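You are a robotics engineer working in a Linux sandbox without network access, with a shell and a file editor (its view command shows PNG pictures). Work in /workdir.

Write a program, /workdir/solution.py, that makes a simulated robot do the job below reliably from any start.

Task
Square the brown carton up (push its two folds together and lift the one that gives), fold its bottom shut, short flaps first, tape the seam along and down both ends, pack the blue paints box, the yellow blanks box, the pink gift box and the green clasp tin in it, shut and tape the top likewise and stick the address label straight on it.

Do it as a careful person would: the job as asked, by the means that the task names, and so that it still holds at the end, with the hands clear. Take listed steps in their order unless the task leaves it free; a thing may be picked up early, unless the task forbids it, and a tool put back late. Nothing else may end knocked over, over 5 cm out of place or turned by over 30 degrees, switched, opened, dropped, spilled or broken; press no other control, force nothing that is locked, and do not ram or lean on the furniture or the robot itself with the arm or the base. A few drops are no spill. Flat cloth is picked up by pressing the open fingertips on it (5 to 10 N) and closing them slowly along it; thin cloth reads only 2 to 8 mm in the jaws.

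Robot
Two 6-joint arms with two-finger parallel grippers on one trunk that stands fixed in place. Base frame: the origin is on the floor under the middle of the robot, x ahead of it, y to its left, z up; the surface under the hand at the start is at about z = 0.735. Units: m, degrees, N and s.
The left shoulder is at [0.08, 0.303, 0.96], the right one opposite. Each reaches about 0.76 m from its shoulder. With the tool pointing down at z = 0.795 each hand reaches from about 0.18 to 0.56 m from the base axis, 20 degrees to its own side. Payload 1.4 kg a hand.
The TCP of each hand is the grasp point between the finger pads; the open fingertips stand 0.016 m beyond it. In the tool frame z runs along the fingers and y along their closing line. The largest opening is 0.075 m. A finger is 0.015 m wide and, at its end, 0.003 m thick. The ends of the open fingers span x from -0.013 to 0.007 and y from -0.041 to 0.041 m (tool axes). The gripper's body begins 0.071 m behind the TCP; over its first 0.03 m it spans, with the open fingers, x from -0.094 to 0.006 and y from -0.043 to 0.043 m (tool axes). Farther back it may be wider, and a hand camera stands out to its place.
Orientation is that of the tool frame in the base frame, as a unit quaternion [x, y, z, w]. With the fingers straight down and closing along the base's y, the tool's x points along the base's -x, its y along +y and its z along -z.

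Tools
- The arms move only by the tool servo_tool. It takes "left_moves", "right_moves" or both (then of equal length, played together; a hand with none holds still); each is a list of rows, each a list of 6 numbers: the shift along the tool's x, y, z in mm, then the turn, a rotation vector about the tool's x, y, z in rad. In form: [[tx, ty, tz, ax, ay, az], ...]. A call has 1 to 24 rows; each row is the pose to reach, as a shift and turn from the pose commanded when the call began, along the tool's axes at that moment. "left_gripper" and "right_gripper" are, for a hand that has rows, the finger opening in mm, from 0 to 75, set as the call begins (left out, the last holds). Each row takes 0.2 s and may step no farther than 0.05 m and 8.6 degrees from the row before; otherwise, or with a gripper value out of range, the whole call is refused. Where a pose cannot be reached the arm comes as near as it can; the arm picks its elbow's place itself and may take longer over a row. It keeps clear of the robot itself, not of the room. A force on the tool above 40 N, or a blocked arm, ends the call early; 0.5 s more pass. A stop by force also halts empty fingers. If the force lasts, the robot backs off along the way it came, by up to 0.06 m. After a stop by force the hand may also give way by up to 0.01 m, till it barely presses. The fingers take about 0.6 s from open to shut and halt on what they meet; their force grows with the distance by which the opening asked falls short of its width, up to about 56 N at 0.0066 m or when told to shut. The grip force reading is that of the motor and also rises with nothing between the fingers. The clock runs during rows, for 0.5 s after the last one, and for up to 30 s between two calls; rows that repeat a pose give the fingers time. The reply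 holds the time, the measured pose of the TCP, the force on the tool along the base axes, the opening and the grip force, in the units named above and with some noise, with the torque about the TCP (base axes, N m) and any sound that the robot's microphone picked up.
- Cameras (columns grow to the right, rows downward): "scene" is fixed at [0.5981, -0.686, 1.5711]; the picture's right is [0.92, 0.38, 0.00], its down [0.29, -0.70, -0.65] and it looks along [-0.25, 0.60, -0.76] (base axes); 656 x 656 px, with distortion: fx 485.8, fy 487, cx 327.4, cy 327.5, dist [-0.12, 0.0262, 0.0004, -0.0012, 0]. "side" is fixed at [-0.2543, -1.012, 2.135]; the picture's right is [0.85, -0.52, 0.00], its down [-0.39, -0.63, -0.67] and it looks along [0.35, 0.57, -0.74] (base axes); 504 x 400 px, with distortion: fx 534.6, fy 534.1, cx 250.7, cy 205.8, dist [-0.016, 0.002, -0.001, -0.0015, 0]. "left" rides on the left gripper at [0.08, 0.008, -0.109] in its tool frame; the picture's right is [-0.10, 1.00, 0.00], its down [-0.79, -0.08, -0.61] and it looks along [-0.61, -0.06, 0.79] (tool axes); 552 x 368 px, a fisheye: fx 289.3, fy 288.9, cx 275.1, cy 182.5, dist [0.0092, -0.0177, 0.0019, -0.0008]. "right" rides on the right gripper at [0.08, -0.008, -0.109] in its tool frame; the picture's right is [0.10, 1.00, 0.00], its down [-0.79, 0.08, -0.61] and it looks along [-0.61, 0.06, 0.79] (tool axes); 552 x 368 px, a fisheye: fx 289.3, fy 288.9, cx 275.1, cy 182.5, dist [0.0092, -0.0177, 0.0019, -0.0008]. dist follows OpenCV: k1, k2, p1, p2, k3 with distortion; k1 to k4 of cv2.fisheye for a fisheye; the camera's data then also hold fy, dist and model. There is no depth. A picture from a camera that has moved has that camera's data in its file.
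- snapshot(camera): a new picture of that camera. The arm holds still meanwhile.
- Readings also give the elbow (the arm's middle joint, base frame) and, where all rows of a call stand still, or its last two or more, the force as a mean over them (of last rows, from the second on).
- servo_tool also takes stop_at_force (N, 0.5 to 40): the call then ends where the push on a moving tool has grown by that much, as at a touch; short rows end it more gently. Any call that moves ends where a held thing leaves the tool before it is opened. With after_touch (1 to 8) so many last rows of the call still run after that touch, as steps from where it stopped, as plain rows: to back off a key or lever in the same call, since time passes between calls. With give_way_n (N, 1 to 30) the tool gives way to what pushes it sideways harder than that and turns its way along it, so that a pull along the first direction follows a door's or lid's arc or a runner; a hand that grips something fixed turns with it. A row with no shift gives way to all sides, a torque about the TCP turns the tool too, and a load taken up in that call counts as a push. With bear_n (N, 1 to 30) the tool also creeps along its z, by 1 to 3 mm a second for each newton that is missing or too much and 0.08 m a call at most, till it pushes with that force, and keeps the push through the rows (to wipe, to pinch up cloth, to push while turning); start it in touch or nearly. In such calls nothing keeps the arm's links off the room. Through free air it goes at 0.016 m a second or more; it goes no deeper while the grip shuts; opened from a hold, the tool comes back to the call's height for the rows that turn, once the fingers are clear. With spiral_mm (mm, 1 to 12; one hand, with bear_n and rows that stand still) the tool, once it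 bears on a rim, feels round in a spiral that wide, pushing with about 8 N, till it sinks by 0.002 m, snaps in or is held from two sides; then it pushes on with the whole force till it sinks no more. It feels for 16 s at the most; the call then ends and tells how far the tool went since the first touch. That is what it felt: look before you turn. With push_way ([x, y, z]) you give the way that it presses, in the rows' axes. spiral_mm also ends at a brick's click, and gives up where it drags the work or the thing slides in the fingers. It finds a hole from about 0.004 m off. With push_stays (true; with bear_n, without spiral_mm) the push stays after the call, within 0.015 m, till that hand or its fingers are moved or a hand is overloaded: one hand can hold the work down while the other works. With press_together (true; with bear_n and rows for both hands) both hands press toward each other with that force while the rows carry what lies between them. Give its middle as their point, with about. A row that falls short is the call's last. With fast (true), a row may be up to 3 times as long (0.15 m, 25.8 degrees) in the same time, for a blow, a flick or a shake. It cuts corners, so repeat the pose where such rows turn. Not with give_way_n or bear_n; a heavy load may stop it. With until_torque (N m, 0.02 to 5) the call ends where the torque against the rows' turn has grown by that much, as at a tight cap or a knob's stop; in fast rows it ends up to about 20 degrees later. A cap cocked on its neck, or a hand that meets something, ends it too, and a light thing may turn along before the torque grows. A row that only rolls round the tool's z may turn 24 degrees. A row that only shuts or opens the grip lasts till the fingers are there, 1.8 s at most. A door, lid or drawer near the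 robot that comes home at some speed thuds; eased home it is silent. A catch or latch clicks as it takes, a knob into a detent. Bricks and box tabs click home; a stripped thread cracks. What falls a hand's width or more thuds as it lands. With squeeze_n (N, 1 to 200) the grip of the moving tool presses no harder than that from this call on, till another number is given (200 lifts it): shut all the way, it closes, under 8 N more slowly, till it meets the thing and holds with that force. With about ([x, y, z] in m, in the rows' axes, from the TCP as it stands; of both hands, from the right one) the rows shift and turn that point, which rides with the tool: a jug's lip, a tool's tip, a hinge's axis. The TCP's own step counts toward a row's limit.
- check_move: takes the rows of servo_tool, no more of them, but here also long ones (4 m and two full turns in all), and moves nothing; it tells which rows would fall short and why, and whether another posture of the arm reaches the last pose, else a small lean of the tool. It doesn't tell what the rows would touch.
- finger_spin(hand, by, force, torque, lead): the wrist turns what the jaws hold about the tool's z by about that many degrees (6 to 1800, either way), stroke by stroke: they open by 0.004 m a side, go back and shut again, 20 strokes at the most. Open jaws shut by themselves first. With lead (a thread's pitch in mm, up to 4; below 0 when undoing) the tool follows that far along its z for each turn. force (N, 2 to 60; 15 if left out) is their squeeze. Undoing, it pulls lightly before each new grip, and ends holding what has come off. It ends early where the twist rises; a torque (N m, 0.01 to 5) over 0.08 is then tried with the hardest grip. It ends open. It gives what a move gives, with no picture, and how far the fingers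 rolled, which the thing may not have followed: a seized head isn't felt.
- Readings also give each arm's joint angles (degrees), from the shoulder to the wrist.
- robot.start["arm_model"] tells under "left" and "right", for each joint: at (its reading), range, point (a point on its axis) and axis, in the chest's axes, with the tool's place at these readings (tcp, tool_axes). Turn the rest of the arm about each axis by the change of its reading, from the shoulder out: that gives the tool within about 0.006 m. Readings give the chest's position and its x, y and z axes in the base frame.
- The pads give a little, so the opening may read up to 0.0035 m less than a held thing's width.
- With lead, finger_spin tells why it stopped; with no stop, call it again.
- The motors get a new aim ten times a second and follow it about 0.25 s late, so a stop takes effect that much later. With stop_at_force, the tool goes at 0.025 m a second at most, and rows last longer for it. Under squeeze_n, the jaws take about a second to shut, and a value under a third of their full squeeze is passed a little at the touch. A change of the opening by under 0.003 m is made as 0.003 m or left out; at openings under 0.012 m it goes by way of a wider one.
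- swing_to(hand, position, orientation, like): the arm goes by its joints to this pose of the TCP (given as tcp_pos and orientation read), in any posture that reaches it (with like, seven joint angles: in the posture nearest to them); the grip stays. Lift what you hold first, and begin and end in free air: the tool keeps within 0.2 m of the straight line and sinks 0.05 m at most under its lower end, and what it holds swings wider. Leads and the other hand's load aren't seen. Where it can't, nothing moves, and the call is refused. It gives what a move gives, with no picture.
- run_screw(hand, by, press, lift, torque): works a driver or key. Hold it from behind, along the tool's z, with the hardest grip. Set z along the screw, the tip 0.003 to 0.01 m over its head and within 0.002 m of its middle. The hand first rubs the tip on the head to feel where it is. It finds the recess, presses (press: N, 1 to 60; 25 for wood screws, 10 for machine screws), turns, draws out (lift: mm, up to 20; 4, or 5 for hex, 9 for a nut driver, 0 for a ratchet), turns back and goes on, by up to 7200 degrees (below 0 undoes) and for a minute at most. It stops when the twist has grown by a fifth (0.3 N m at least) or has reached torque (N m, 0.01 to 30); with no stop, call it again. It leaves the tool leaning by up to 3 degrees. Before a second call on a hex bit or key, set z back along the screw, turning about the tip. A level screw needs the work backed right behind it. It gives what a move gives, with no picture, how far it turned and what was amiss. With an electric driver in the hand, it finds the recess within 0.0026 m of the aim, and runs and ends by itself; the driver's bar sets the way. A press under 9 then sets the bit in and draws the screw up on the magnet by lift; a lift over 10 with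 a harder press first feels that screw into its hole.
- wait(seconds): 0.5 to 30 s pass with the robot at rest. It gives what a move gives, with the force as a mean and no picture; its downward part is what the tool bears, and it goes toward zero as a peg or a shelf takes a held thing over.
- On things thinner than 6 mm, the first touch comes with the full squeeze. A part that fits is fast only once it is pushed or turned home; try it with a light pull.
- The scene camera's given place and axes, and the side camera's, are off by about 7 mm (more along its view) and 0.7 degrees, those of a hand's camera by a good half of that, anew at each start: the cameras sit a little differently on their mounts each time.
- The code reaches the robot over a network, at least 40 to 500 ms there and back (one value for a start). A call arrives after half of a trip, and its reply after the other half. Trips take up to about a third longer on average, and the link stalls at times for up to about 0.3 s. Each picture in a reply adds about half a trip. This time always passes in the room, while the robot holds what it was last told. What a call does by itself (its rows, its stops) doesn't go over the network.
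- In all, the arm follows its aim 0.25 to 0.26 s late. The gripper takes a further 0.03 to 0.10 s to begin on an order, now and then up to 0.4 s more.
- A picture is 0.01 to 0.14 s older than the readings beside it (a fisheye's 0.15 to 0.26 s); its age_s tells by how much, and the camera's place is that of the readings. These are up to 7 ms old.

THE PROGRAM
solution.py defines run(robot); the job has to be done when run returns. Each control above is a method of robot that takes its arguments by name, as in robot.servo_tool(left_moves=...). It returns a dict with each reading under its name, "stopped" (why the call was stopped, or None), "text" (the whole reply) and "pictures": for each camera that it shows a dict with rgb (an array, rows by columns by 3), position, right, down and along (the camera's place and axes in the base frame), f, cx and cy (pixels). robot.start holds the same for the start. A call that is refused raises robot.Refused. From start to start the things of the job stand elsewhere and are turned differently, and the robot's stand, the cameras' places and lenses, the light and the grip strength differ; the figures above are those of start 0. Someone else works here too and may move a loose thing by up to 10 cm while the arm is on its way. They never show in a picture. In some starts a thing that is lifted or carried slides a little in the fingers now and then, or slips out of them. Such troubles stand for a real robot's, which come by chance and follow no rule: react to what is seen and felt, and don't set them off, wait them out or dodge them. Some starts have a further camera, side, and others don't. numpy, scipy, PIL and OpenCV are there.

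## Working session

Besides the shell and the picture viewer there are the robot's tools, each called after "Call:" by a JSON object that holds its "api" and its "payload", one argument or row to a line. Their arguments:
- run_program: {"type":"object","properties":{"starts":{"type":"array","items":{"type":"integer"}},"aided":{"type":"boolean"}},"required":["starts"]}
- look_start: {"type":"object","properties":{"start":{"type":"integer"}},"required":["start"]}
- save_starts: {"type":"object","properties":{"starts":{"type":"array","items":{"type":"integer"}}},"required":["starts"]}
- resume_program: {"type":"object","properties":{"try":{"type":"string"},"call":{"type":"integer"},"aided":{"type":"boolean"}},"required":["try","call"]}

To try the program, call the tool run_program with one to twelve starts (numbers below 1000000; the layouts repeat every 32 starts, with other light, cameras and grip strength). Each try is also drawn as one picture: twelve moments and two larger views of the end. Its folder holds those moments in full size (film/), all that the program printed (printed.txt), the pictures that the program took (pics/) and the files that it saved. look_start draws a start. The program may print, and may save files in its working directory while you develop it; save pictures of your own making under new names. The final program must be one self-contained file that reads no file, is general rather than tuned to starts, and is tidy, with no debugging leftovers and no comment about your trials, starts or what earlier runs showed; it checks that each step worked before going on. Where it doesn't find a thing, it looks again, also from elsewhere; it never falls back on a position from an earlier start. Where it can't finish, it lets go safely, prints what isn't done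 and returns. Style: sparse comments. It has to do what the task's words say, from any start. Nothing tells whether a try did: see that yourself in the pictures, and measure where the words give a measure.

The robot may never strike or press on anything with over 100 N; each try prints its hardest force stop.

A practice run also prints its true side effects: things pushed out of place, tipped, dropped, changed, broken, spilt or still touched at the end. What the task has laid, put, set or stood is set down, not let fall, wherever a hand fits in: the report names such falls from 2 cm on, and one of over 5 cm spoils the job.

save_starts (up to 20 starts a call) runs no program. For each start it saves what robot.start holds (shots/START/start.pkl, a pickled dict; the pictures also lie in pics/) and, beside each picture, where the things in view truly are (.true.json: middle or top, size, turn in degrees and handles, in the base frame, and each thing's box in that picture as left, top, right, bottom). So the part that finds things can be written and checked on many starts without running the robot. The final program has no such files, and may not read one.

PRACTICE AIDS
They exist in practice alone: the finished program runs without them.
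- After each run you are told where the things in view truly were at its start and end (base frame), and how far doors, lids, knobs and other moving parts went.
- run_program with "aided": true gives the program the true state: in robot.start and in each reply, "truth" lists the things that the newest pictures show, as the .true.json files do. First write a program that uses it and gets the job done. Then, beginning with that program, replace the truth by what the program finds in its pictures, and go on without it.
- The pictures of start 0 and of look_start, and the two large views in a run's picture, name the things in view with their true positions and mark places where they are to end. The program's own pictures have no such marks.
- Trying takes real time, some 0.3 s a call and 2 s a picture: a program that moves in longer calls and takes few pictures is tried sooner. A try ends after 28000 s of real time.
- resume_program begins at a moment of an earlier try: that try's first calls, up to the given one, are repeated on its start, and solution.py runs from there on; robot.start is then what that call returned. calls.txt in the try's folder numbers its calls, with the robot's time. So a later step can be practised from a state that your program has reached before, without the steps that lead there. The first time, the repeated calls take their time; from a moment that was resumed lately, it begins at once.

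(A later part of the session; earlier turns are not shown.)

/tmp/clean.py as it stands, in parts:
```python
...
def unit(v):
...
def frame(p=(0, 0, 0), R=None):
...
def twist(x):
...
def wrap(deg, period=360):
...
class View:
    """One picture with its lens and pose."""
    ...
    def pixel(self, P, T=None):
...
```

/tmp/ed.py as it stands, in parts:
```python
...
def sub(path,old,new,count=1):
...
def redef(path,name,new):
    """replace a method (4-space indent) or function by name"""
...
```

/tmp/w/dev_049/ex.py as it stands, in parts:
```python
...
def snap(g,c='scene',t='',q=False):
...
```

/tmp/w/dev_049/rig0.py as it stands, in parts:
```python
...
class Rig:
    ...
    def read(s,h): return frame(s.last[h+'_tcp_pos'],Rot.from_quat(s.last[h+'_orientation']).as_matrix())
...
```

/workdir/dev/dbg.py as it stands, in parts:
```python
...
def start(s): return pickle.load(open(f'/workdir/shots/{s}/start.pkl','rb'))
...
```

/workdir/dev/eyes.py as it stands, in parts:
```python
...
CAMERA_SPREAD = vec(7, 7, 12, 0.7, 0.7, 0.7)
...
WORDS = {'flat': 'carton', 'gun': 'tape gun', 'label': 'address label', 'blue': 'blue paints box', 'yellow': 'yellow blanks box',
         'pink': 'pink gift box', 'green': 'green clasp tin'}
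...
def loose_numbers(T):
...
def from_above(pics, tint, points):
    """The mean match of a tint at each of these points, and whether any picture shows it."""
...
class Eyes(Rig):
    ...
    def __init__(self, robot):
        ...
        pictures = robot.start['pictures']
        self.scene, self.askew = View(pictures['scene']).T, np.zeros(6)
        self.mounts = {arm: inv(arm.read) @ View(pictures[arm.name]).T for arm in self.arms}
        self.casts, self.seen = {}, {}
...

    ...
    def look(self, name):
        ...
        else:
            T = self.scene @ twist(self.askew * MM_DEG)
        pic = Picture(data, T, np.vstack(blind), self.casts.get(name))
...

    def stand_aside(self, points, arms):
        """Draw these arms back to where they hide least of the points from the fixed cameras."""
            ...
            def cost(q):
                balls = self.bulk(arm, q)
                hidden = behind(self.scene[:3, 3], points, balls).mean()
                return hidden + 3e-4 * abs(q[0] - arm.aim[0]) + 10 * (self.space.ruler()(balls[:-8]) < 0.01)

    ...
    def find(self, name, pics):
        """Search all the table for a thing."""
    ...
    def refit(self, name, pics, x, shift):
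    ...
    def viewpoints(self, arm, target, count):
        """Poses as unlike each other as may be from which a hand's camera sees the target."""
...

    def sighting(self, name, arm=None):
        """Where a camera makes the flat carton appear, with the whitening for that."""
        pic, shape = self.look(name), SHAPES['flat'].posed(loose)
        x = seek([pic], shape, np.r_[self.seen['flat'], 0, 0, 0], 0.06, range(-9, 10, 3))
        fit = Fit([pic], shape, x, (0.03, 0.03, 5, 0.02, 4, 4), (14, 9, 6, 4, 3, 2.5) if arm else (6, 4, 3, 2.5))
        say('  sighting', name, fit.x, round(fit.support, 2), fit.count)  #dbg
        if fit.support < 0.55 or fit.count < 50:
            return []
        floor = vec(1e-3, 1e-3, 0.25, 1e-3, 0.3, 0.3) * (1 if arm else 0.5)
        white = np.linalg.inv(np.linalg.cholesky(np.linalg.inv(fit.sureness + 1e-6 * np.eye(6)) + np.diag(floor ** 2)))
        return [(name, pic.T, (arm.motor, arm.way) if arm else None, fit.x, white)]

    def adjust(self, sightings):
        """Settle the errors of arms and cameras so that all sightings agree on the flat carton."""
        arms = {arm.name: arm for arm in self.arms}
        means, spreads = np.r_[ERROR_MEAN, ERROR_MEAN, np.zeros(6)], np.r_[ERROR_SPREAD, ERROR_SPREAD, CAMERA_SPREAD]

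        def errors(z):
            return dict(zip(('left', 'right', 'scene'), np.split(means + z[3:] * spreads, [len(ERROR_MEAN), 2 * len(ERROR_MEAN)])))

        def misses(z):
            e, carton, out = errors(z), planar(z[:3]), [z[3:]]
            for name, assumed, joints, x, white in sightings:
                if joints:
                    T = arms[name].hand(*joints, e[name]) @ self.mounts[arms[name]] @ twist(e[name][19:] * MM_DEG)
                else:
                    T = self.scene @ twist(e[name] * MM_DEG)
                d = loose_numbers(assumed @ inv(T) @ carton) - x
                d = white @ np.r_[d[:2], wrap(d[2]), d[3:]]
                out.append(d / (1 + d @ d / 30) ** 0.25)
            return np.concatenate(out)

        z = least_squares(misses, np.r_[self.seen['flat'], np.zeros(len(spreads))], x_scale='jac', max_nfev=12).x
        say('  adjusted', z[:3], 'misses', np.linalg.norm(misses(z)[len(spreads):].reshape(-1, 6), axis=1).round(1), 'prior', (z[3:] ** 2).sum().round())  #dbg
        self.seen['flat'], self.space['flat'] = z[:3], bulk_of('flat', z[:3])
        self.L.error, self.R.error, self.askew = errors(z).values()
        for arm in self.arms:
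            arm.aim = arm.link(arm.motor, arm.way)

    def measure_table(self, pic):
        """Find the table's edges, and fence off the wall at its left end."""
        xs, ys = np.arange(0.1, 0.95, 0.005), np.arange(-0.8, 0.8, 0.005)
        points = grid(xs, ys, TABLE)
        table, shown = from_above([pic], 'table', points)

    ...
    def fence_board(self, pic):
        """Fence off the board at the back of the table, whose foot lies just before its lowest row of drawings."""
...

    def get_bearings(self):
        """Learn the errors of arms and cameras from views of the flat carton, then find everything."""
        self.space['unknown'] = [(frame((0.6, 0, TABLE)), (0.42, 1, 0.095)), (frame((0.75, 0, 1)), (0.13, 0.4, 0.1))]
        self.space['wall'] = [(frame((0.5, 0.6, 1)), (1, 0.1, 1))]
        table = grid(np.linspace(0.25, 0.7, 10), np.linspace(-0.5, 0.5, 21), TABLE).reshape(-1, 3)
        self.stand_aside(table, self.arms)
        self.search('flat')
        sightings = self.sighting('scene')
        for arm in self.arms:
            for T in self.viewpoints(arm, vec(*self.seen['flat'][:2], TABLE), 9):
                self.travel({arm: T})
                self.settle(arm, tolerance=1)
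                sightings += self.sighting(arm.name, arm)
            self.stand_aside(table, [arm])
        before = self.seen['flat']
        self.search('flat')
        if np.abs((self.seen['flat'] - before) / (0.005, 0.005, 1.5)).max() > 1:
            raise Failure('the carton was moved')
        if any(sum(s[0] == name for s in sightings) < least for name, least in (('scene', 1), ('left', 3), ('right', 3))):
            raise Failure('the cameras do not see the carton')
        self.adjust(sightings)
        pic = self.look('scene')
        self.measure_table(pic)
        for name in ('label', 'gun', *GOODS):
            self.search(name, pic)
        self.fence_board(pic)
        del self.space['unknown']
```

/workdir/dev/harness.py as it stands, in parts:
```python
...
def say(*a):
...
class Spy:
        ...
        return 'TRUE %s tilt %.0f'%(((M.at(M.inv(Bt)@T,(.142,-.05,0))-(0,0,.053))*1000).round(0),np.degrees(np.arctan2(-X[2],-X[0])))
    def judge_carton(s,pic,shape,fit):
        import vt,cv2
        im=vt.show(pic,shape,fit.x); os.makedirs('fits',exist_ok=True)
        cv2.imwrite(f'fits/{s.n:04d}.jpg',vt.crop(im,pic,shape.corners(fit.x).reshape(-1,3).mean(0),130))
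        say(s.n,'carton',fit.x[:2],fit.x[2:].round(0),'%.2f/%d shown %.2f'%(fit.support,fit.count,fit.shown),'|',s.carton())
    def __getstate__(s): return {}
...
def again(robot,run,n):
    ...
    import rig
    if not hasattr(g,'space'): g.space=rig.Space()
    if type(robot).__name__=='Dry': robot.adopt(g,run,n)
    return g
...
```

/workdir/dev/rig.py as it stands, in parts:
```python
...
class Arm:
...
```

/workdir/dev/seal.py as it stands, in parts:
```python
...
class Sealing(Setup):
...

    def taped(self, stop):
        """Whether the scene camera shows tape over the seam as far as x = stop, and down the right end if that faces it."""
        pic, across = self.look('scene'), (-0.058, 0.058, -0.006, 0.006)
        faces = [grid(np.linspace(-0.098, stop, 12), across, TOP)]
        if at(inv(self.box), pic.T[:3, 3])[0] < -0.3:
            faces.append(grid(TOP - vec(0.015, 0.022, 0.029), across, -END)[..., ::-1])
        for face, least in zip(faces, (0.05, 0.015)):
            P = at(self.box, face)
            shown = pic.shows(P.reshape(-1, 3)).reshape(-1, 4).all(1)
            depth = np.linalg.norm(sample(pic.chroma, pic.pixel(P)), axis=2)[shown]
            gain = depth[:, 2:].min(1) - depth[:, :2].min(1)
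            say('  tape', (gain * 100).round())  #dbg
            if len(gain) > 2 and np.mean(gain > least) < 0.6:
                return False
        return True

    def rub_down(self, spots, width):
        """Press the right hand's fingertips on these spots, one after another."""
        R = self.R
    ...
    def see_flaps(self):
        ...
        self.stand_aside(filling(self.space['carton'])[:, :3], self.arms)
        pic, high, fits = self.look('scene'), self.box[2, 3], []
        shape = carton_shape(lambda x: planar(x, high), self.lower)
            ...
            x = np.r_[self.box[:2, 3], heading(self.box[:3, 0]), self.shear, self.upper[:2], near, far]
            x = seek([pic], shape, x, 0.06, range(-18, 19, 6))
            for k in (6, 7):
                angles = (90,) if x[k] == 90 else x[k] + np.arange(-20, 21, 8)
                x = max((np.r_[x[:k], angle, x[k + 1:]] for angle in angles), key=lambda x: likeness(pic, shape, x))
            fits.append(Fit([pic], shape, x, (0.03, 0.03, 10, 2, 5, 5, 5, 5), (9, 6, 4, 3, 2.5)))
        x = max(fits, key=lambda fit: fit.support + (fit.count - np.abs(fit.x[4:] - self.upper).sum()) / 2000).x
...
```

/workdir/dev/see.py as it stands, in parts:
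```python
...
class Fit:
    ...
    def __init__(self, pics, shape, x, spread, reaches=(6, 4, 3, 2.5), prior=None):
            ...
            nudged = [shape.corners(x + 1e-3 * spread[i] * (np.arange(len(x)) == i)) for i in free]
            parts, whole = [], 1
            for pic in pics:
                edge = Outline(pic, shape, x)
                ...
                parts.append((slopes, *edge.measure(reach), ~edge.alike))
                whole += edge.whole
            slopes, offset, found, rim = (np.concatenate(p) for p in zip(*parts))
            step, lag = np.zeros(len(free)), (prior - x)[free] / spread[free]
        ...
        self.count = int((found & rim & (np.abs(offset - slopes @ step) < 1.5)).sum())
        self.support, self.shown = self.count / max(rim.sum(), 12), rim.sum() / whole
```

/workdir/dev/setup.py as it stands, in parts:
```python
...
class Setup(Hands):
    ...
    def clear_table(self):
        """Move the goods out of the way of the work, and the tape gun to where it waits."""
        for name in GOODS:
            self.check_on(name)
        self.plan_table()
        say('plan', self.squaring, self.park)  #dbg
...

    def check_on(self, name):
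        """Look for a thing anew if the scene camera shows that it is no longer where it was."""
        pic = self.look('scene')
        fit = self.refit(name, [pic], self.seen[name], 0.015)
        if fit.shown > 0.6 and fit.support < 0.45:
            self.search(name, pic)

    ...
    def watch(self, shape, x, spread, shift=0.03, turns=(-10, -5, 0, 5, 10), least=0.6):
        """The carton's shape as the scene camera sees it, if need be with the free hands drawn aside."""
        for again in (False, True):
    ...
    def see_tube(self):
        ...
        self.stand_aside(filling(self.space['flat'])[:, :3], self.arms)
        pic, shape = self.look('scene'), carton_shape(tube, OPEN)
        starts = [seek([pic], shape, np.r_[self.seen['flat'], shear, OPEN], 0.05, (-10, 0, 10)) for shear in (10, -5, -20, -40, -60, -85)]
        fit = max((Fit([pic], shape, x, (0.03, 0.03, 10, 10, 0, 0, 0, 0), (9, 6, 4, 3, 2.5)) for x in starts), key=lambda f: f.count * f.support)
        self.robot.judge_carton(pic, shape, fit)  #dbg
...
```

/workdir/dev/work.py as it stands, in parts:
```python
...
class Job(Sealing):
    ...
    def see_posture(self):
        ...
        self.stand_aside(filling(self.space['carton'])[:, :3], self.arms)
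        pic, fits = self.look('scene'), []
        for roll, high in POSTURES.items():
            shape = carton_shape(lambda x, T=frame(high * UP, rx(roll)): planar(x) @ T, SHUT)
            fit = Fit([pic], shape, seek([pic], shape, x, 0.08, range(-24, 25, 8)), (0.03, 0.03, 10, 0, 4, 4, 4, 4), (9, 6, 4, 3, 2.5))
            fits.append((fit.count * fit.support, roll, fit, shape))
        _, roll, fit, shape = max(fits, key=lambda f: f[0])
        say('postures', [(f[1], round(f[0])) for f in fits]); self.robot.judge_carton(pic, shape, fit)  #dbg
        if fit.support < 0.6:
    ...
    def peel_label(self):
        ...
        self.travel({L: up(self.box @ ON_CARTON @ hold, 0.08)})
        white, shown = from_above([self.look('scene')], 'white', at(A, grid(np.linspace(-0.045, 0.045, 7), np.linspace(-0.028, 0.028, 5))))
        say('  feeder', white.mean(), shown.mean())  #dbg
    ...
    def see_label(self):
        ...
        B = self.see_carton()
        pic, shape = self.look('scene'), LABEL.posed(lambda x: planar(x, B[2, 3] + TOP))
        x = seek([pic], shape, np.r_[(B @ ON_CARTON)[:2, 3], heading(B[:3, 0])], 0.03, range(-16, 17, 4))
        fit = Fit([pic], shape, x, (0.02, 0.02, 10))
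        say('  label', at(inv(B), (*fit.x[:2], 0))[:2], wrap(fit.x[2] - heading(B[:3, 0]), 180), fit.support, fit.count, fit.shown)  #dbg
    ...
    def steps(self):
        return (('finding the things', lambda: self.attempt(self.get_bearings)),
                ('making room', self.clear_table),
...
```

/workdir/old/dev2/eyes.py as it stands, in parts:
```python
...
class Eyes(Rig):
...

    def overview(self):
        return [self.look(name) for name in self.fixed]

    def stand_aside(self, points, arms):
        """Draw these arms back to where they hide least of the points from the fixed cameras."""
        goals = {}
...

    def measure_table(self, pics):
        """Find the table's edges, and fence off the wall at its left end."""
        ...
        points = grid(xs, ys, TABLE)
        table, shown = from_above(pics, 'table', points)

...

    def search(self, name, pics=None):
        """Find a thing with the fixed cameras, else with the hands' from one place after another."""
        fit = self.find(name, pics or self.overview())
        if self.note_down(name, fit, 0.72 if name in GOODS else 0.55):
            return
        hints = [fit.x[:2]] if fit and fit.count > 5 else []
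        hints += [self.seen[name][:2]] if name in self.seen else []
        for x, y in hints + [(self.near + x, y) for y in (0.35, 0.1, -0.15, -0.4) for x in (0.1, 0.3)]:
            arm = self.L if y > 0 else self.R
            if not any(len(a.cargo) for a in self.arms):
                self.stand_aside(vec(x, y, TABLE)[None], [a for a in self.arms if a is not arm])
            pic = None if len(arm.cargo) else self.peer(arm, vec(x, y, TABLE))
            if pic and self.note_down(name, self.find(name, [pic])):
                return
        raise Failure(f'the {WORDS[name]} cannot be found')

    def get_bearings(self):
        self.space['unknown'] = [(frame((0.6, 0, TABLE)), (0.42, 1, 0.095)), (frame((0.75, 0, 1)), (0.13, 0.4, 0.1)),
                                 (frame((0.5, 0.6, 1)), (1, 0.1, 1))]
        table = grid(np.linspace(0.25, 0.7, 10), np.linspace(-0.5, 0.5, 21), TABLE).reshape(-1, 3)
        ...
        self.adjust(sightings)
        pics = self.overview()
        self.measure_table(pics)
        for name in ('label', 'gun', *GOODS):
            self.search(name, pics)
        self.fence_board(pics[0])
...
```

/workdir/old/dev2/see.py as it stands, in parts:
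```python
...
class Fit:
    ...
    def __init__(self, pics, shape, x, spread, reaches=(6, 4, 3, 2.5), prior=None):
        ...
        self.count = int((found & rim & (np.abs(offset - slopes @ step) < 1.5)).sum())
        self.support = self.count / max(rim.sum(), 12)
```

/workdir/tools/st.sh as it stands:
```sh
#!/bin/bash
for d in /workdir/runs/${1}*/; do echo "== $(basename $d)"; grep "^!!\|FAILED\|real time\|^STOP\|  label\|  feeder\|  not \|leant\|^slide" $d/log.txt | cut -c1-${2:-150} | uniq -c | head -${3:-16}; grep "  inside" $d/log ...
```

View /tmp/m.png

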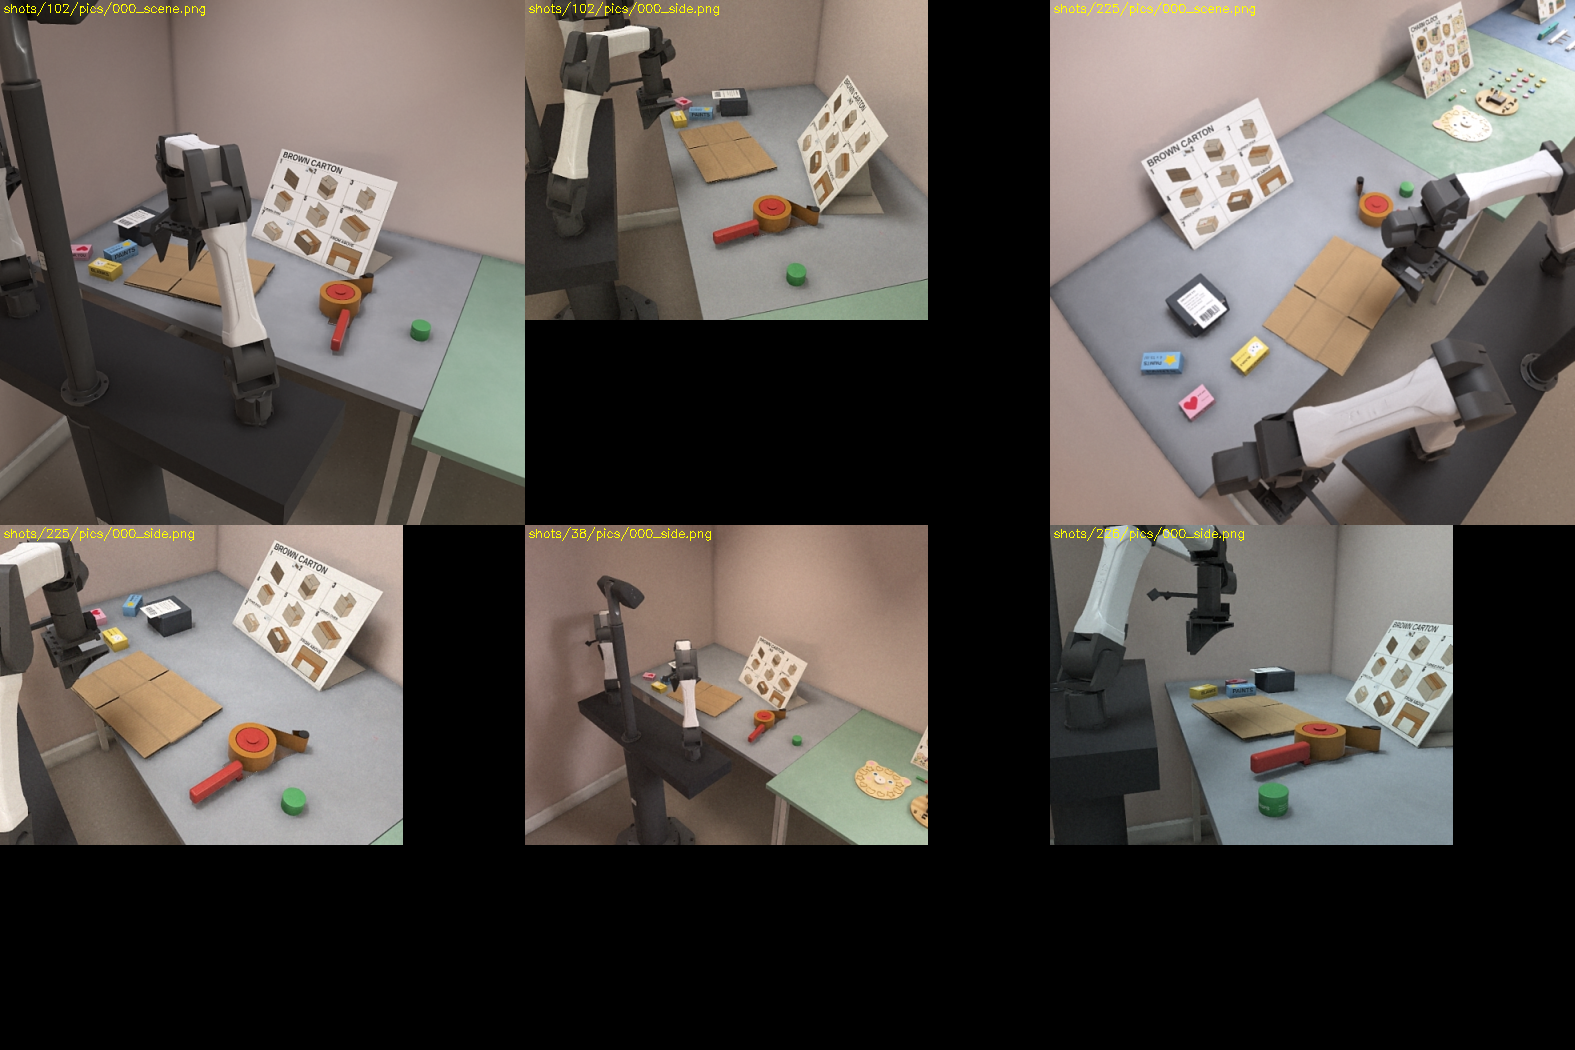

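```bash
cd /workdir; cat > /tmp/e.py <<'E'
exec(open('/workdir/tools/ed.py').read())
sub('eyes.py',"""        self.scene, self.askew = View(pictures['scene']).T, np.zeros(6)
""","""        self.fixed = {name: View(pictures[name]).T for name in ('scene', 'side') if name in pictures}
        self.askew, self.watching = {name: np.zeros(6) for name in self.fixed}, ['scene']
""")
sub('eyes.py',"T = self.scene @ twist(self.askew * MM_DEG)","T = self.fixed[name] @ twist(self.askew[name] * MM_DEG)")
sub('eyes.py',"""    def stand_aside(self, points, arms):""","""    def overview(self):
        \"\"\"A picture from each of the fixed cameras that are known to agree.\"\"\"
        return [self.look(name) for name in self.watching]

    def stand_aside(self, points, arms):""")
sub('eyes.py',"hidden = behind(self.scene[:3, 3], points, balls).mean()",
 "hidden = sum(behind(T[:3, 3], points, balls).mean() * share for T, share in zip(self.fixed.values(), (1, 0.4)))")
redef('eyes.py','sighting','''
    def sighting(self, name, arm=None):
        """Where a camera makes the flat carton appear, with the whitening for that."""
        pic, shape = self.look(name), SHAPES['flat'].posed(loose)
        x = seek([pic], shape, np.r_[self.seen['flat'], 0, 0, 0], 0.06, range(-9, 10, 3))
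        x = x if arm else seek([pic], shape, x, 0.025, (-3, 0, 3))
        fit = Fit([pic], shape, x, (0.03, 0.03, 5, 0.02, 4, 4), (14, 9, 6, 4, 3, 2.5) if arm else (6, 4, 3, 2.5))
        say('  sighting', name, fit.x, round(fit.support, 2), fit.count)  #dbg
        if fit.support < 0.55 or fit.count < (50 if arm else 30):
            return []
        floor = vec(1e-3, 1e-3, 0.25, 1e-3, 0.3, 0.3) * (1 if arm else 0.5)
        white = np.linalg.inv(np.linalg.cholesky(np.linalg.inv(fit.sureness + 1e-6 * np.eye(6)) + np.diag(floor ** 2)))
        return [(name, pic.T, (arm.motor, arm.way) if arm else None, fit.x, white)]
''')
redef('eyes.py','adjust','''
    def adjust(self, sightings):
        """Settle the errors of arms and cameras so that all sightings agree on the flat carton."""
        arms, cameras = {arm.name: arm for arm in self.arms}, len(self.fixed)
        means, spreads = np.r_[ERROR_MEAN, ERROR_MEAN, np.zeros(6 * cameras)], np.r_[ERROR_SPREAD, ERROR_SPREAD, np.tile(CAMERA_SPREAD, cameras)]

        def errors(z):
            return dict(zip([*arms, *self.fixed], np.split(means + z[3:] * spreads, np.cumsum([len(ERROR_MEAN)] * 2 + [6]))))

        def misses(z):
            e, carton, out = errors(z), planar(z[:3]), [z[3:]]
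            for name, assumed, joints, x, white in sightings:
                if joints:
                    T = arms[name].hand(*joints, e[name]) @ self.mounts[arms[name]] @ twist(e[name][19:] * MM_DEG)
                else:
                    T = self.fixed[name] @ twist(e[name] * MM_DEG)
                d = loose_numbers(assumed @ inv(T) @ carton) - x
                d = white @ np.r_[d[:2], wrap(d[2]), d[3:]]
                out.append(d / (1 + d @ d / 30) ** 0.25)
            return np.concatenate(out)

        z = least_squares(misses, np.r_[self.seen['flat'], np.zeros(len(spreads))], x_scale='jac', max_nfev=12).x
        say('  adjusted', z[:3], 'misses', np.linalg.norm(misses(z)[len(spreads):].reshape(-1, 6), axis=1).round(1), 'prior', (z[3:] ** 2).sum().round())  #dbg
        self.seen['flat'], self.space['flat'] = z[:3], bulk_of('flat', z[:3])
        self.askew, self.watching = errors(z), [sighting[0] for sighting in sightings if sighting[0] in self.fixed]
        for arm in self.arms:
            arm.error = self.askew.pop(arm.name)
            arm.aim = arm.link(arm.motor, arm.way)
''')
redef('eyes.py','search','''
    def search(self, name, pics=None):
        """Find a thing with the fixed cameras, else with the hands' from one place after another."""
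        fit, least = self.find(name, pics or self.overview()), 0.7 if name in GOODS else 0.55
        if self.note_down(name, fit, least):
            return
        hints = [fit.x[:2]] if fit and fit.count > 5 else []
        hints += [self.seen[name][:2]] if name in self.seen else []
        for x, y in hints + [(self.near + x, y) for y in (0.35, 0.1, -0.15, -0.4) for x in (0.1, 0.3)]:
            arm = self.L if y > 0 else self.R
            pic = None if arm.held or arm.push.any() else self.peer(arm, vec(x, y, TABLE))
            if pic and self.note_down(name, self.find(name, [pic])):
                return
            if pic:
                self.stand_aside(vec(x, y, TABLE)[None], [arm])
                if self.note_down(name, self.find(name, self.overview()), least):
                    return
        raise Failure(f'the {WORDS[name]} cannot be found')
''')
redef('eyes.py','get_bearings','''
    def get_bearings(self):
        """Learn the errors of arms and cameras from views of the flat carton, then find everything."""
        self.space['unknown'] = [(frame((0.6, 0, TABLE)), (0.42, 1, 0.095)), (frame((0.75, 0, 1)), (0.13, 0.4, 0.1))]
        self.space['wall'] = [(frame((0.5, 0.6, 1)), (1, 0.1, 1))]
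        table = grid(np.linspace(0.25, 0.7, 10), np.linspace(-0.5, 0.5, 21), TABLE).reshape(-1, 3)
        self.stand_aside(table, self.arms)
        fits = {name: self.find('flat', [self.look(name)]) for name in self.fixed}
        self.watching = [max(fits, key=lambda name: fits[name].support * fits[name].shown + 0.2 * (name == 'scene') if fits[name] else 0)]
        self.search('flat')
        sightings = [sighting for name in self.fixed for sighting in self.sighting(name)]
        for arm in self.arms:
            for T in self.viewpoints(arm, vec(*self.seen['flat'][:2], TABLE), 9):
                self.travel({arm: T})
                self.settle(arm, tolerance=1)
                sightings += self.sighting(arm.name, arm)
            self.stand_aside(table, [arm])
        before = self.seen['flat']
        self.search('flat')
        if np.abs((self.seen['flat'] - before) / (0.005, 0.005, 1.5)).max() > 1:
            raise Failure('the carton was moved')
        if any(sum(s[0] in names for s in sightings) < least for names, least in ((self.fixed, 1), (['left'], 3), (['right'], 3))):
            raise Failure('the cameras do not see the carton')
        self.adjust(sightings)
        pics = self.overview()
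        self.measure_table(pics)
        for name in ('label', 'gun', *GOODS):
            self.search(name, pics)
        self.fence_board(pics[0])
        del self.space['unknown']
''')
sub('eyes.py',"def measure_table(self, pic):","def measure_table(self, pics):")
sub('eyes.py',"from_above([pic], 'table', points)","from_above(pics, 'table', points)")
# Fit: shown by the best picture
sub('see.py',"""            parts, whole = [], 1
""","""            parts, self.shown = [], 0
""")
sub('see.py',"                whole += edge.whole\n","                self.shown = max(self.shown, (~edge.alike).sum() / (edge.whole + 1))\n")
sub('see.py',"self.support, self.shown = self.count / max(rim.sum(), 12), rim.sum() / whole","self.support = self.count / max(rim.sum(), 12)")
redef('see.py','likeness','''
def likeness(pics, shape, x):
    """How much of a shape's outline has its tint inside and not outside."""
    total = 0
    for edge in (Outline(pic, shape, x) for pic in pics):
        inside, outside = (edge.evidence(edge.uv + d * edge.normal)[~edge.alike] for d in (-2, 3))
        total += (inside - outside - 0.35).sum()
    return total
''')
sub('setup.py','''if the scene camera shows that it is no longer where it was."""
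        pic = self.look('scene')
        fit = self.refit(name, [pic], self.seen[name], 0.015)
        if fit.shown > 0.6 and fit.support < 0.45:
            self.search(name, pic)''','''if the fixed cameras show that it is no longer where it was."""
        pics = pics or self.overview()
        fit = self.refit(name, pics, self.seen[name], 0.015)
        if fit.shown > 0.6 and fit.support < 0.45:
            self.search(name, pics)''')
sub('setup.py',"def check_on(self, name):","def check_on(self, name, pics=None):")
sub('setup.py',"""        for name in GOODS:
            self.check_on(name)
""","""        pics = self.overview()
        for name in GOODS:
            self.check_on(name, pics)
""")
sub('setup.py',"""        pic = self.look('scene')
        if not self.note_down('flat', self.refit('flat', [pic], self.seen['flat'], 0.04), 0.7):
            self.search('flat', pic)""","""        pics = self.overview()
        if not self.note_down('flat', self.refit('flat', pics, self.seen['flat'], 0.04), 0.7):
            self.search('flat', pics)""")
sub('setup.py',"as the scene camera sees it","as the fixed cameras see it")
sub('setup.py',"""            pic = self.look('scene')
            fit = Fit([pic], shape, seek([pic], shape, x, shift, turns), spread, (9, 6, 4, 3, 2.5))
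            self.robot.judge_carton(pic, shape, fit)  #dbg""","""            pics = self.overview()
            fit = Fit(pics, shape, seek(pics, shape, x, shift, turns), spread, (9, 6, 4, 3, 2.5))
            self.robot.judge_carton(pics, shape, fit)  #dbg""")
sub('setup.py',"""        pic, shape = self.look('scene'), carton_shape(tube, OPEN)
        starts = [seek([pic], shape,""","""        pics, shape = self.overview(), carton_shape(tube, OPEN)
        starts = [seek(pics, shape,""")
sub('setup.py',"fit = max((Fit([pic], shape, x, (0.03, 0.03, 10, 10,","fit = max((Fit(pics, shape, x, (0.03, 0.03, 10, 10,")
sub('setup.py',"self.robot.judge_carton(pic, shape, fit)","self.robot.judge_carton(pics, shape, fit)")
redef('seal.py','taped','''
    def taped(self, stop):
        """Whether the fixed cameras show tape over the seam as far as x = stop, and down the right end if that faces them."""
        pics, across = self.overview(), (-0.058, 0.058, -0.006, 0.006)
        seam, end = grid(np.linspace(-0.098, stop, 12), across, TOP), grid(TOP - vec(0.015, 0.022, 0.029), across, -END)[..., ::-1]
        for P, outward, least in ((at(self.box, seam), UP, 0.05), (at(self.box, end), -self.box[:3, 0], 0.015)):
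            verdicts = []
            for pic in pics:
                sight = pic.T[:3, 3] - P[0, 0]
                shown = pic.shows(P.reshape(-1, 3)).reshape(-1, 4).all(1) & (unit(sight) @ outward > 0.25)
                depth = np.linalg.norm(sample(pic.chroma, pic.pixel(P)), axis=2)[shown]
                gain = depth[:, 2:].min(1) - depth[:, :2].min(1)
                say('  tape', (gain * 100).round())  #dbg
                verdicts += [np.mean(gain > least) > 0.6] if len(gain) > 2 else []
            if verdicts and not any(verdicts):
                return False
        return True
''')
sub('seal.py',"pic, high, fits = self.look('scene'), self.box[2, 3], []","pics, high, fits = self.overview(), self.box[2, 3], []")
sub('seal.py',"seek([pic], shape, x, 0.06","seek(pics, shape, x, 0.06")
sub('seal.py',"likeness(pic, shape, x)","likeness(pics, shape, x)")
sub('seal.py',"fits.append(Fit([pic], shape, x,","fits.append(Fit(pics, shape, x,")
sub('work.py',"pic, fits = self.look('scene'), []","pics, fits = self.overview(), []")
sub('work.py',"Fit([pic], shape, seek([pic], shape, x, 0.08,","Fit(pics, shape, seek(pics, shape, x, 0.08,")
sub('work.py',"self.robot.judge_carton(pic, shape, fit)","self.robot.judge_carton(pics, shape, fit)")
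sub('work.py',"from_above([self.look('scene')], 'white'","from_above(self.overview(), 'white'")
sub('work.py',"""        pic, shape = self.look('scene'), LABEL.posed(lambda x: planar(x, B[2, 3] + TOP))
        x = seek([pic], shape,""","""        pics, shape = self.overview(), LABEL.posed(lambda x: planar(x, B[2, 3] + TOP))
        x = seek(pics, shape,""")
sub('work.py',"fit = Fit([pic], shape, x, (0.02, 0.02, 10))","fit = Fit(pics, shape, x, (0.02, 0.02, 10))")
sub('harness.py',"""    def judge_carton(s,pic,shape,fit):
        import vt,cv2
        im=vt.show(pic,shape,fit.x); os.makedirs('fits',exist_ok=True)
        cv2.imwrite(f'fits/{s.n:04d}.jpg',vt.crop(im,pic,shape.corners(fit.x).reshape(-1,3).mean(0),130))
        say(s.n,'carton',fit.x[:2],fit.x[2:].round(0),'%.2f/%d shown %.2f'%(fit.support,fit.count,fit.shown),'|',s.carton())""",
"""    def judge_carton(s,pics,shape,fit):
        import vt,cv2
        os.makedirs('fits',exist_ok=True)
        cv2.imwrite(f'fits/{s.n:04d}.jpg',np.hstack([vt.crop(vt.show(pic,shape,fit.x),pic,shape.corners(fit.x).reshape(-1,3).mean(0),130) for pic in pics]))
        each=[vt.Fit([pic],shape,fit.x,[1e-6]+[0]*(len(fit.x)-1),(2.5,)) for pic in pics]
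        say(s.n,'carton',fit.x[:2],fit.x[2:].round(0),*['%.2f/%d/%.1f'%(f.support,f.count,f.shown) for f in each],'|',s.carton())""")
sub('harness.py',"    if not hasattr(g,'space'): g.space=rig.Space()\n","    if not hasattr(g,'fixed'): g.fixed,g.askew,g.watching={'scene':g.scene},{'scene':g.askew},['scene']\n")
E
python3 /tmp/e.py; cat > /tmp/t2.py <<'E'
exec(open('/workdir/tools/snap.py').read())
import io,json
harness._log=open('/dev/null','w')
class Fake(Mute):
    def __init__(s,st): s.start=st
    def snapshot(s,camera): return s.start
for n in map(int,sys.argv[1:]):
    st=pickle.load(open(f'/workdir/shots/{n}/start.pkl','rb')); g=Job(Fake(st)); t=time.time()
    T={}
    for c in ('scene','side'):
        d=json.load(open(f'/workdir/shots/{n}/pics/000_{c}.true.json')); d=d if isinstance(d,list) else d.get('things',d)
        for x in d: T[x['name']]=x
    fits={name:g.find('flat',[g.look(name)]) for name in g.fixed}
    g.watching=[max(fits,key=lambda name: fits[name].support*fits[name].shown+0.2*(name=='scene') if fits[name] else 0)]
    out=[n,g.watching[0],*['%.2f/%.1f'%(f.support,f.shown) if f else '-' for f in fits.values()]]
    g.seen['flat']=fits[g.watching[0]].x
    S=[s for name in g.fixed for s in g.sighting(name)]; g.adjust(S); pics=g.overview(); out.append(len(pics))
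    g.measure_table(pics); out.append('T%.2f,%.2f,%.2f'%(g.near,g.right,g.left))
    for name in ('label','gun',*GOODS):
        f=g.find(name,pics); f1=g.find(name,pics[:1]); x=true_x(T,name)
        out.append('%s %s(%s)%s'%(name[0],f and '%.2f'%f.support,f1 and '%.2f'%f1.support,'' if f and x is not None and np.hypot(*(f.x-x)[:2])<.03 else '!'))
    print(*out,flush=True)
E
(python3 /tmp/t2.py $(seq 200 215) 102 38 70 > /tmp/o1 2>&1 &  python3 /tmp/t2.py $(seq 216 231) 134 166 29 > /tmp/o2 2>&1; wait); cat /tmp/o1 /tmp/o2 | head -50
```

```text
200 scene 0.98/0.9 1.00/0.9 2 T0.29,-0.69,0.49 l 0.96(1.00) g 0.95(0.95)! b 0.00(None) y 0.97(0.95) p 0.83(0.75) g 1.00(1.00)
201 scene 0.77/1.0 0.75/0.9 2 T0.10,-0.56,0.63 l 0.63(0.72) g 0.95(0.94)! b 0.96(0.96) y 0.87(0.98) p 0.94(0.95) g 0.99(1.00)
202 side 0.62/1.0 0.90/0.9 2 T0.25,-0.55,0.64 l 0.89(0.89) g 0.95(0.93)! b 0.88(0.88) y 1.00(1.00) p 0.83(0.83) g 0.99(0.98)
203 scene 0.94/1.0 0.96/0.9 2 T0.19,-0.70,0.49 l 0.97(0.99) g 0.97(0.97)! b 1.00(1.00) y 0.89(0.90) p 0.90(0.90) g 1.00(1.00)
204 side 0.69/0.9 0.99/1.0 2 T0.19,-0.56,0.62 l 0.83(0.89) g 0.63(0.96) b 0.97(0.17) y 0.57(None)! p 0.88(0.83) g 0.62(1.00)
205 scene 0.99/1.0 0.92/1.0 2 T0.24,-0.56,0.64 l 0.90(0.85) g 0.85(0.81)! b 0.94(0.97) y 0.87(0.78) p 0.80(0.59) g 0.84(1.00)
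206 scene 0.99/1.0 0.95/0.8 2 T0.24,-0.65,0.54 l 0.90(0.85) g 0.95(0.94)! b 1.00(1.00) y 0.85(0.85) p 0.87(0.87) g 1.00(1.00)
207 scene 0.98/0.9 1.00/0.8 2 T0.34,-0.50,0.69 l 0.95(0.97) g 0.95(0.92)! b 0.94(1.00) y 0.66(0.61) p 0.96(1.00) g 0.99(0.98)
208 scene 0.64/1.0 0.99/0.7 2 T0.24,-0.65,0.55 l 0.94(0.91) g 0.95(0.93)! b 0.76(0.76) y 0.90(0.90) p 0.88(0.93) g 0.89(0.80)
209 scene 0.88/1.0 0.99/1.0 2 T0.34,-0.60,0.59 l 0.93(0.98) g 0.95(0.97)! b 0.67(0.74) y 0.86(0.95) p 0.95(1.00) g 1.00(1.00)
210 side 0.97/0.6 0.94/1.0 2 T0.34,-0.70,0.50 l 0.87(0.89) g 0.89(0.48)! b 0.90(0.98) y 0.93(0.15) p 0.92(0.67) g 1.00(1.00)
211 scene 0.98/1.0 0.93/0.7 2 T0.24,-0.69,0.50 l 0.88(0.86) g 0.90(0.84)! b 0.87(0.84) y 0.94(0.97) p 1.00(1.00) g 1.00(1.00)
212 scene 0.84/0.9 0.97/0.9 2 T0.24,-0.60,0.59 l 0.92(0.96) g 0.98(0.98)! b 0.08(None) y 0.96(0.90) p 0.93(1.00) g 1.00(1.00)
213 side 0.74/1.0 0.96/1.0 2 T0.29,-0.70,0.49 l 0.93(1.00) g 0.98(0.98)! b 0.93(0.58) y 0.86(0.84) p 0.79(0.17) g 1.00(1.00)
214 scene 0.97/1.0 0.94/0.9 2 T0.30,-0.60,0.59 l 0.96(1.00) g 0.96(0.95)! b 0.89(0.89) y 0.86(0.85) p 0.86(0.93) g 1.00(1.00)
215 scene 1.00/1.0 0.87/0.8 2 T0.23,-0.55,0.64 l 0.92(0.89) g 0.91(0.93) b 0.76(0.97) y 0.94(0.94) p 0.83(0.97) g 0.95(0.93)
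102 side 0.81/0.5 0.88/1.0 2 T0.34,-0.56,0.64 l 0.89(0.89) g 0.92(0.97)! b 0.88(0.81) y 0.87(1.00) p 0.88(None) g 0.61(1.00)
38 scene 1.00/1.0 0.93/0.6 2 T0.33,-0.55,0.64 l 0.87(0.87) g 0.91(0.92)! b 0.89(0.98) y 0.73(0.68) p 0.82(0.85) g 0.99(0.98)
70 side 0.89/0.9 1.00/1.0 2 T0.35,-0.55,0.64 l 0.97(0.98) g 0.94(0.96)! b 0.96(0.96) y 0.88(0.11) p 0.80(None) g 1.00(1.00)
216 scene 0.96/0.9 0.92/0.9 2 T0.20,-0.50,0.69 l 0.83(1.00) g 0.95(0.97)! b 1.00(None) y 0.76(0.48) p 0.91(0.42) g 0.97(1.00)
217 scene 0.98/1.0 0.93/1.0 2 T0.19,-0.54,0.66 l 0.90(0.85) g 0.88(0.85) b 0.94(0.94) y 0.91(0.94) p 0.89(0.89) g 1.00(1.00)
218 scene 0.73/1.0 0.98/0.5 2 T0.25,-0.55,0.64 l 0.89(0.88) g 0.94(0.92)! b 0.92(0.94) y 1.00(1.00) p 0.75(0.58) g 1.00(1.00)
219 scene 0.94/0.8 0.96/0.9 2 T0.25,-0.56,0.63 l 0.94(0.95) g 0.14(0.00)! b 0.94(0.96) y 0.96(0.95) p 0.98(0.97) g 0.95(1.00)
220 scene 0.85/1.0 0.86/1.0 2 T0.19,-0.60,0.60 l 0.79(1.00) g 0.81(0.97)! b 0.95(0.42) y 0.98(1.00) p 0.89(0.02) g 0.87(1.00)
221 scene 0.52/1.0 0.95/0.6 2 T0.24,-0.50,0.69 l 0.95(0.92) g 0.91(0.93)! b 0.98(0.95) y 0.98(0.97) p 0.83(0.97) g 0.96(0.93)
222 scene 0.96/1.0 0.97/1.0 2 T0.34,-0.55,0.64 l 0.93(0.98) g 0.91(0.94)! b 0.83(0.71) y 0.83(0.88) p 0.82(0.82) g 0.99(0.98)
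223 scene 0.92/1.0 0.99/1.0 2 T0.29,-0.60,0.59 l 1.00(0.99) g 0.96(0.96)! b 0.89(0.42) y 1.00(None) p 0.93(0.88) g 0.99(1.00)
224 scene 0.98/1.0 0.95/0.6 2 T0.24,-0.55,0.64 l 0.89(0.84) g 0.89(0.80) b 0.96(0.97) y 1.00(1.00) p 0.96(0.92) g 0.99(0.97)
225 scene 0.94/0.9 0.94/0.9 2 T0.34,-0.50,0.68 l 0.96(0.97) g 0.92(0.80)! b 0.97(0.98) y 0.86(0.80) p 1.00(1.00) g 1.00(1.00)
226 scene 0.96/0.9 0.75/1.0 2 T0.23,-0.59,0.60 l 0.96(0.99) g 0.95(0.97)! b 0.90(0.97) y 0.96(1.00) p 0.67(0.93) g 0.98(1.00)
227 side 0.75/0.9 0.94/1.0 2 T0.23,-0.65,0.54 l 0.92(0.96) g 0.94(0.95)! b 0.86(None) y 0.98(1.00) p 1.00(0.07) g 0.99(1.00)
228 scene 0.97/0.8 0.97/1.0 2 T0.39,-0.50,0.69 l 0.85(0.97) g 0.90(0.87)! b 0.93(1.00) y 0.80(0.95) p 0.88(0.92) g 0.97(0.96)
229 scene 0.95/1.0 0.33/0.5 2 T0.19,-0.65,0.54 l 0.91(0.88) g 0.93(0.94) b 0.86(0.97) y 0.77(0.91) p 0.96(0.97) g 0.97(1.00)
230 scene 0.98/1.0 0.61/0.2 1 T0.34,-0.54,0.65 l 0.86(0.86) g 0.96(0.96)! b 0.87(0.87) y 0.84(0.84) p 0.93(0.93) g 0.73(0.73)
231 side 0.77/0.7 0.97/1.0 2 T0.25,-0.50,0.70 l 0.99(1.00) g 0.94(0.95) b 0.84(0.00) y 0.96(None) p 1.00(0.00) g 0.99(1.00)
134 scene 0.98/1.0 0.87/0.9 2 T0.33,-0.55,0.64 l 0.94(0.89) g 0.94(0.95)! b 0.88(0.89) y 0.81(0.97) p 0.97(0.90) g 0.97(0.95)
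166 side 0.91/0.8 1.00/1.0 2 T0.35,-0.54,0.65 l 0.94(0.98) g 0.91(0.93)! b 0.94(1.00) y 0.77(0.19) p 0.73(0.05) g 0.97(1.00)
29 scene 0.80/1.0 0.97/0.8 2 T0.26,-0.51,0.68 l 0.58(0.61) g 0.76(0.87)! b 0.76(0.81) y 0.86(0.86) p 1.00(1.00) g 0.94(1.00)
```

```bash
cd /workdir; cat > /tmp/t3.py <<'E'
exec(open('/tmp/t2.py').read().split('for n in map')[0])
ims=[]
for n in map(int,sys.argv[1:]):
    st=pickle.load(open(f'/workdir/shots/{n}/start.pkl','rb')); g=Job(Fake(st)); g.watching=['scene','side']; pics=g.overview()
    xs, ys = np.arange(0.1, 0.95, 0.005), np.arange(-0.8, 0.8, 0.005); points = grid(xs, ys, TABLE)
    row=[]
    for p in pics:
        t,s=from_above([p],'table',points); row+= [sample(p.rgb,p.pixel(points))[::-1,::-1,::-1],np.dstack([t*255,t*255,~s*120+t*255]).astype(np.uint8)[::-1,::-1]]
    ims.append(np.hstack(row))
cv2.imwrite('/tmp/m.png',np.vstack(ims))
E
python3 /tmp/t3.py 201 204 29 210; python3 -c "
import pickle,sys; sys.path.insert(0,'dev'); L=pickle.load(open('dev/layouts.pkl','rb')); print([round(float(L[i][2]),2) for i in range(32)])"
```

```text
[0.24, 0.34, 0.24, 0.24, 0.39, 0.19, 0.34, 0.24, 0.29, 0.24, 0.24, 0.19, 0.19, 0.24, 0.24, 0.34, 0.24, 0.34, 0.34, 0.24, 0.24, 0.29, 0.29, 0.24, 0.19, 0.19, 0.24, 0.24, 0.19, 0.24, 0.34, 0.29]
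```

View /tmp/m.png

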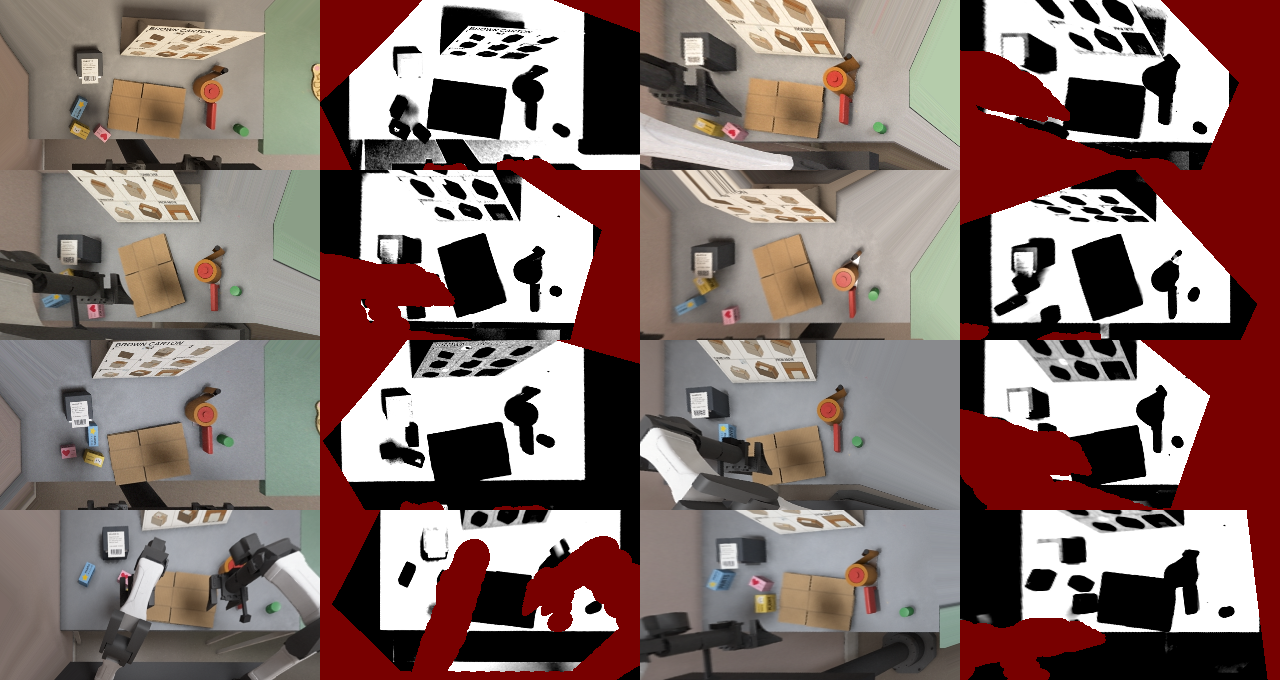

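```bash
cd /workdir; cat > /tmp/e.py <<'E'
exec(open('/workdir/tools/ed.py').read())
redef('eyes.py','measure_table','''
    def measure_table(self, pics):
        """Find the table's edges, and fence off the wall at its left end."""
        xs, ys = np.arange(0.12, 0.46, 0.005), np.arange(-0.8, 0.8, 0.005)
        points, steps = grid(xs, ys[np.abs(ys) < 0.5], TABLE), []
        for pic in pics:
            grey, shown = sample(pic.grey, pic.pixel(points)), pic.shows(points.reshape(-1, 3)).reshape(len(xs), -1)
            steps.append(np.ma.array(np.abs(np.log(grey[2:] / grey[:-2])), mask=~(shown[2:] & shown[:-2])))
        steps = np.ma.median(np.ma.hstack(steps), axis=1).filled(0)
        self.near = xs[np.nonzero(steps > min(0.1, steps.max() / 2))[0][-1]]
        table, shown = from_above(pics, 'table', grid(np.arange(self.near + 0.02, 0.95, 0.005), ys, TABLE))
        bare = (table.sum(0) > 0.3 * shown.sum(0)) & (shown.sum(0) > 12)
        self.right, self.left = ys[cv2.morphologyEx(bare.astype(np.uint8), cv2.MORPH_OPEN, np.ones((5, 1))).ravel() > 0][[0, -1]]
        self.space['wall'] = [(frame((0.5, self.left + 0.1, 1)), (1, 0.1, 1))]
''')
redef('eyes.py','search','''
    def spot(self, name, pics, hints):
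        """Whether the pictures show a thing, together or one of them alone; hints takes the places that are only likely."""
        for group in [pics] + [[pic] for pic in pics if len(pics) > 1]:
            fit = self.find(name, group)
            if self.note_down(name, fit, 0.7 if name in GOODS else 0.58):
                return True
            if fit and fit.count > 5 and all(np.hypot(*(fit.x[:2] - hint)) > 0.05 for hint in hints):
                hints.append(fit.x[:2])
        return False

    def search(self, name, pics=None):
        """Find a thing with the fixed cameras, else with the hands' from one place after another."""
        hints = [self.seen[name][:2]] if name in self.seen else []
        if self.spot(name, pics or self.overview(), hints):
            return
        for x, y in hints[::-1] + [(self.near + x, y) for y in (0.35, 0.1, -0.15, -0.4) for x in (0.1, 0.3)]:
            arm = self.L if y > 0 else self.R
            pic = None if arm.held or arm.push.any() else self.peer(arm, vec(x, y, TABLE))
            if pic and self.note_down(name, self.find(name, [pic])):
                return
            if pic:
                self.stand_aside(vec(x, y, TABLE)[None], [arm])
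                if self.spot(name, self.overview(), []):
                    return
        raise Failure(f'the {WORDS[name]} cannot be found')
''')
E
python3 /tmp/e.py; cat > /tmp/t3.py <<'E'
exec(open('/tmp/t2.py').read().split('for n in map')[0])
L=pickle.load(open('/workdir/dev/layouts.pkl','rb'))
for f in sorted(glob.glob('/workdir/shots/*/start.pkl')):
    n=int(f.split('/')[-2]); st=pickle.load(open(f,'rb')); g=Job(Fake(st)); g.watching=['scene','side']; pics=g.overview(); o=[]
    for p in (pics,pics[:1]):
        g.measure_table(p); o.append((vec(g.near,g.right,g.left)-L[n%32][2:])*1000)
    if np.abs(o).max()>26: print(n,*o)
E
python3 /tmp/t3.py | head -30
```

```text
1 [  0.  15. -10.] [-5. 15. 40.]
102 [ 0.  0. 40.] [ 5. 10. 45.]
11 [ 5. -5. 30.] [-0.  5. 30.]
13 [ 10. -20. -55.] [ 10. -20. -55.]
17 [ 0. 10. 20.] [45. 10. 15.]
19 [-45.  -5.   0.] [-40.  -5.   0.]
20 [ -0. -10.   5.] [ 70. -10.  -5.]
200 [-5. 10. 15.] [50.  0. -5.]
201 [-0. 30. 25.] [-110.   30.    5.]
202 [-5.  5. 50.] [-10.   5.  50.]
204 [ -5. -15.  -5.] [ -5. -15. -55.]
208 [-10.   5.  35.] [-15.   5.  40.]
209 [-5. 15. 25.] [35. 15. 30.]
212 [-5.  0.  0.] [ 55.  -5. -20.]
213 [ -5. -10. -30.] [ 65.  -5. -35.]
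217 [-0. 10. 35.] [-0. 15. 35.]
218 [10.  5. 15.] [ 10. -20. -50.]
221 [-0. -5. -5.] [  5.  -5. -50.]
23 [ -5.   5. -15.] [ 55.   5. -25.]
231 [ -5. -85.  20.] [-10. -85. -20.]
29 [160. -25. -15.] [ -0. -30.  -5.]
3 [-10.  15.  25.] [80. 15. 35.]
30 [-10.   5.  35.] [ 5.  5. 35.]
31 [-15.   0.  30.] [-15.   5.  30.]
6 [-15.  15.  35.] [-15.  15.  25.]
7 [ -5. -90.  20.] [-30. -10. -20.]
8 [ 0. -5. -5.] [ 45.  -5. -15.]
```

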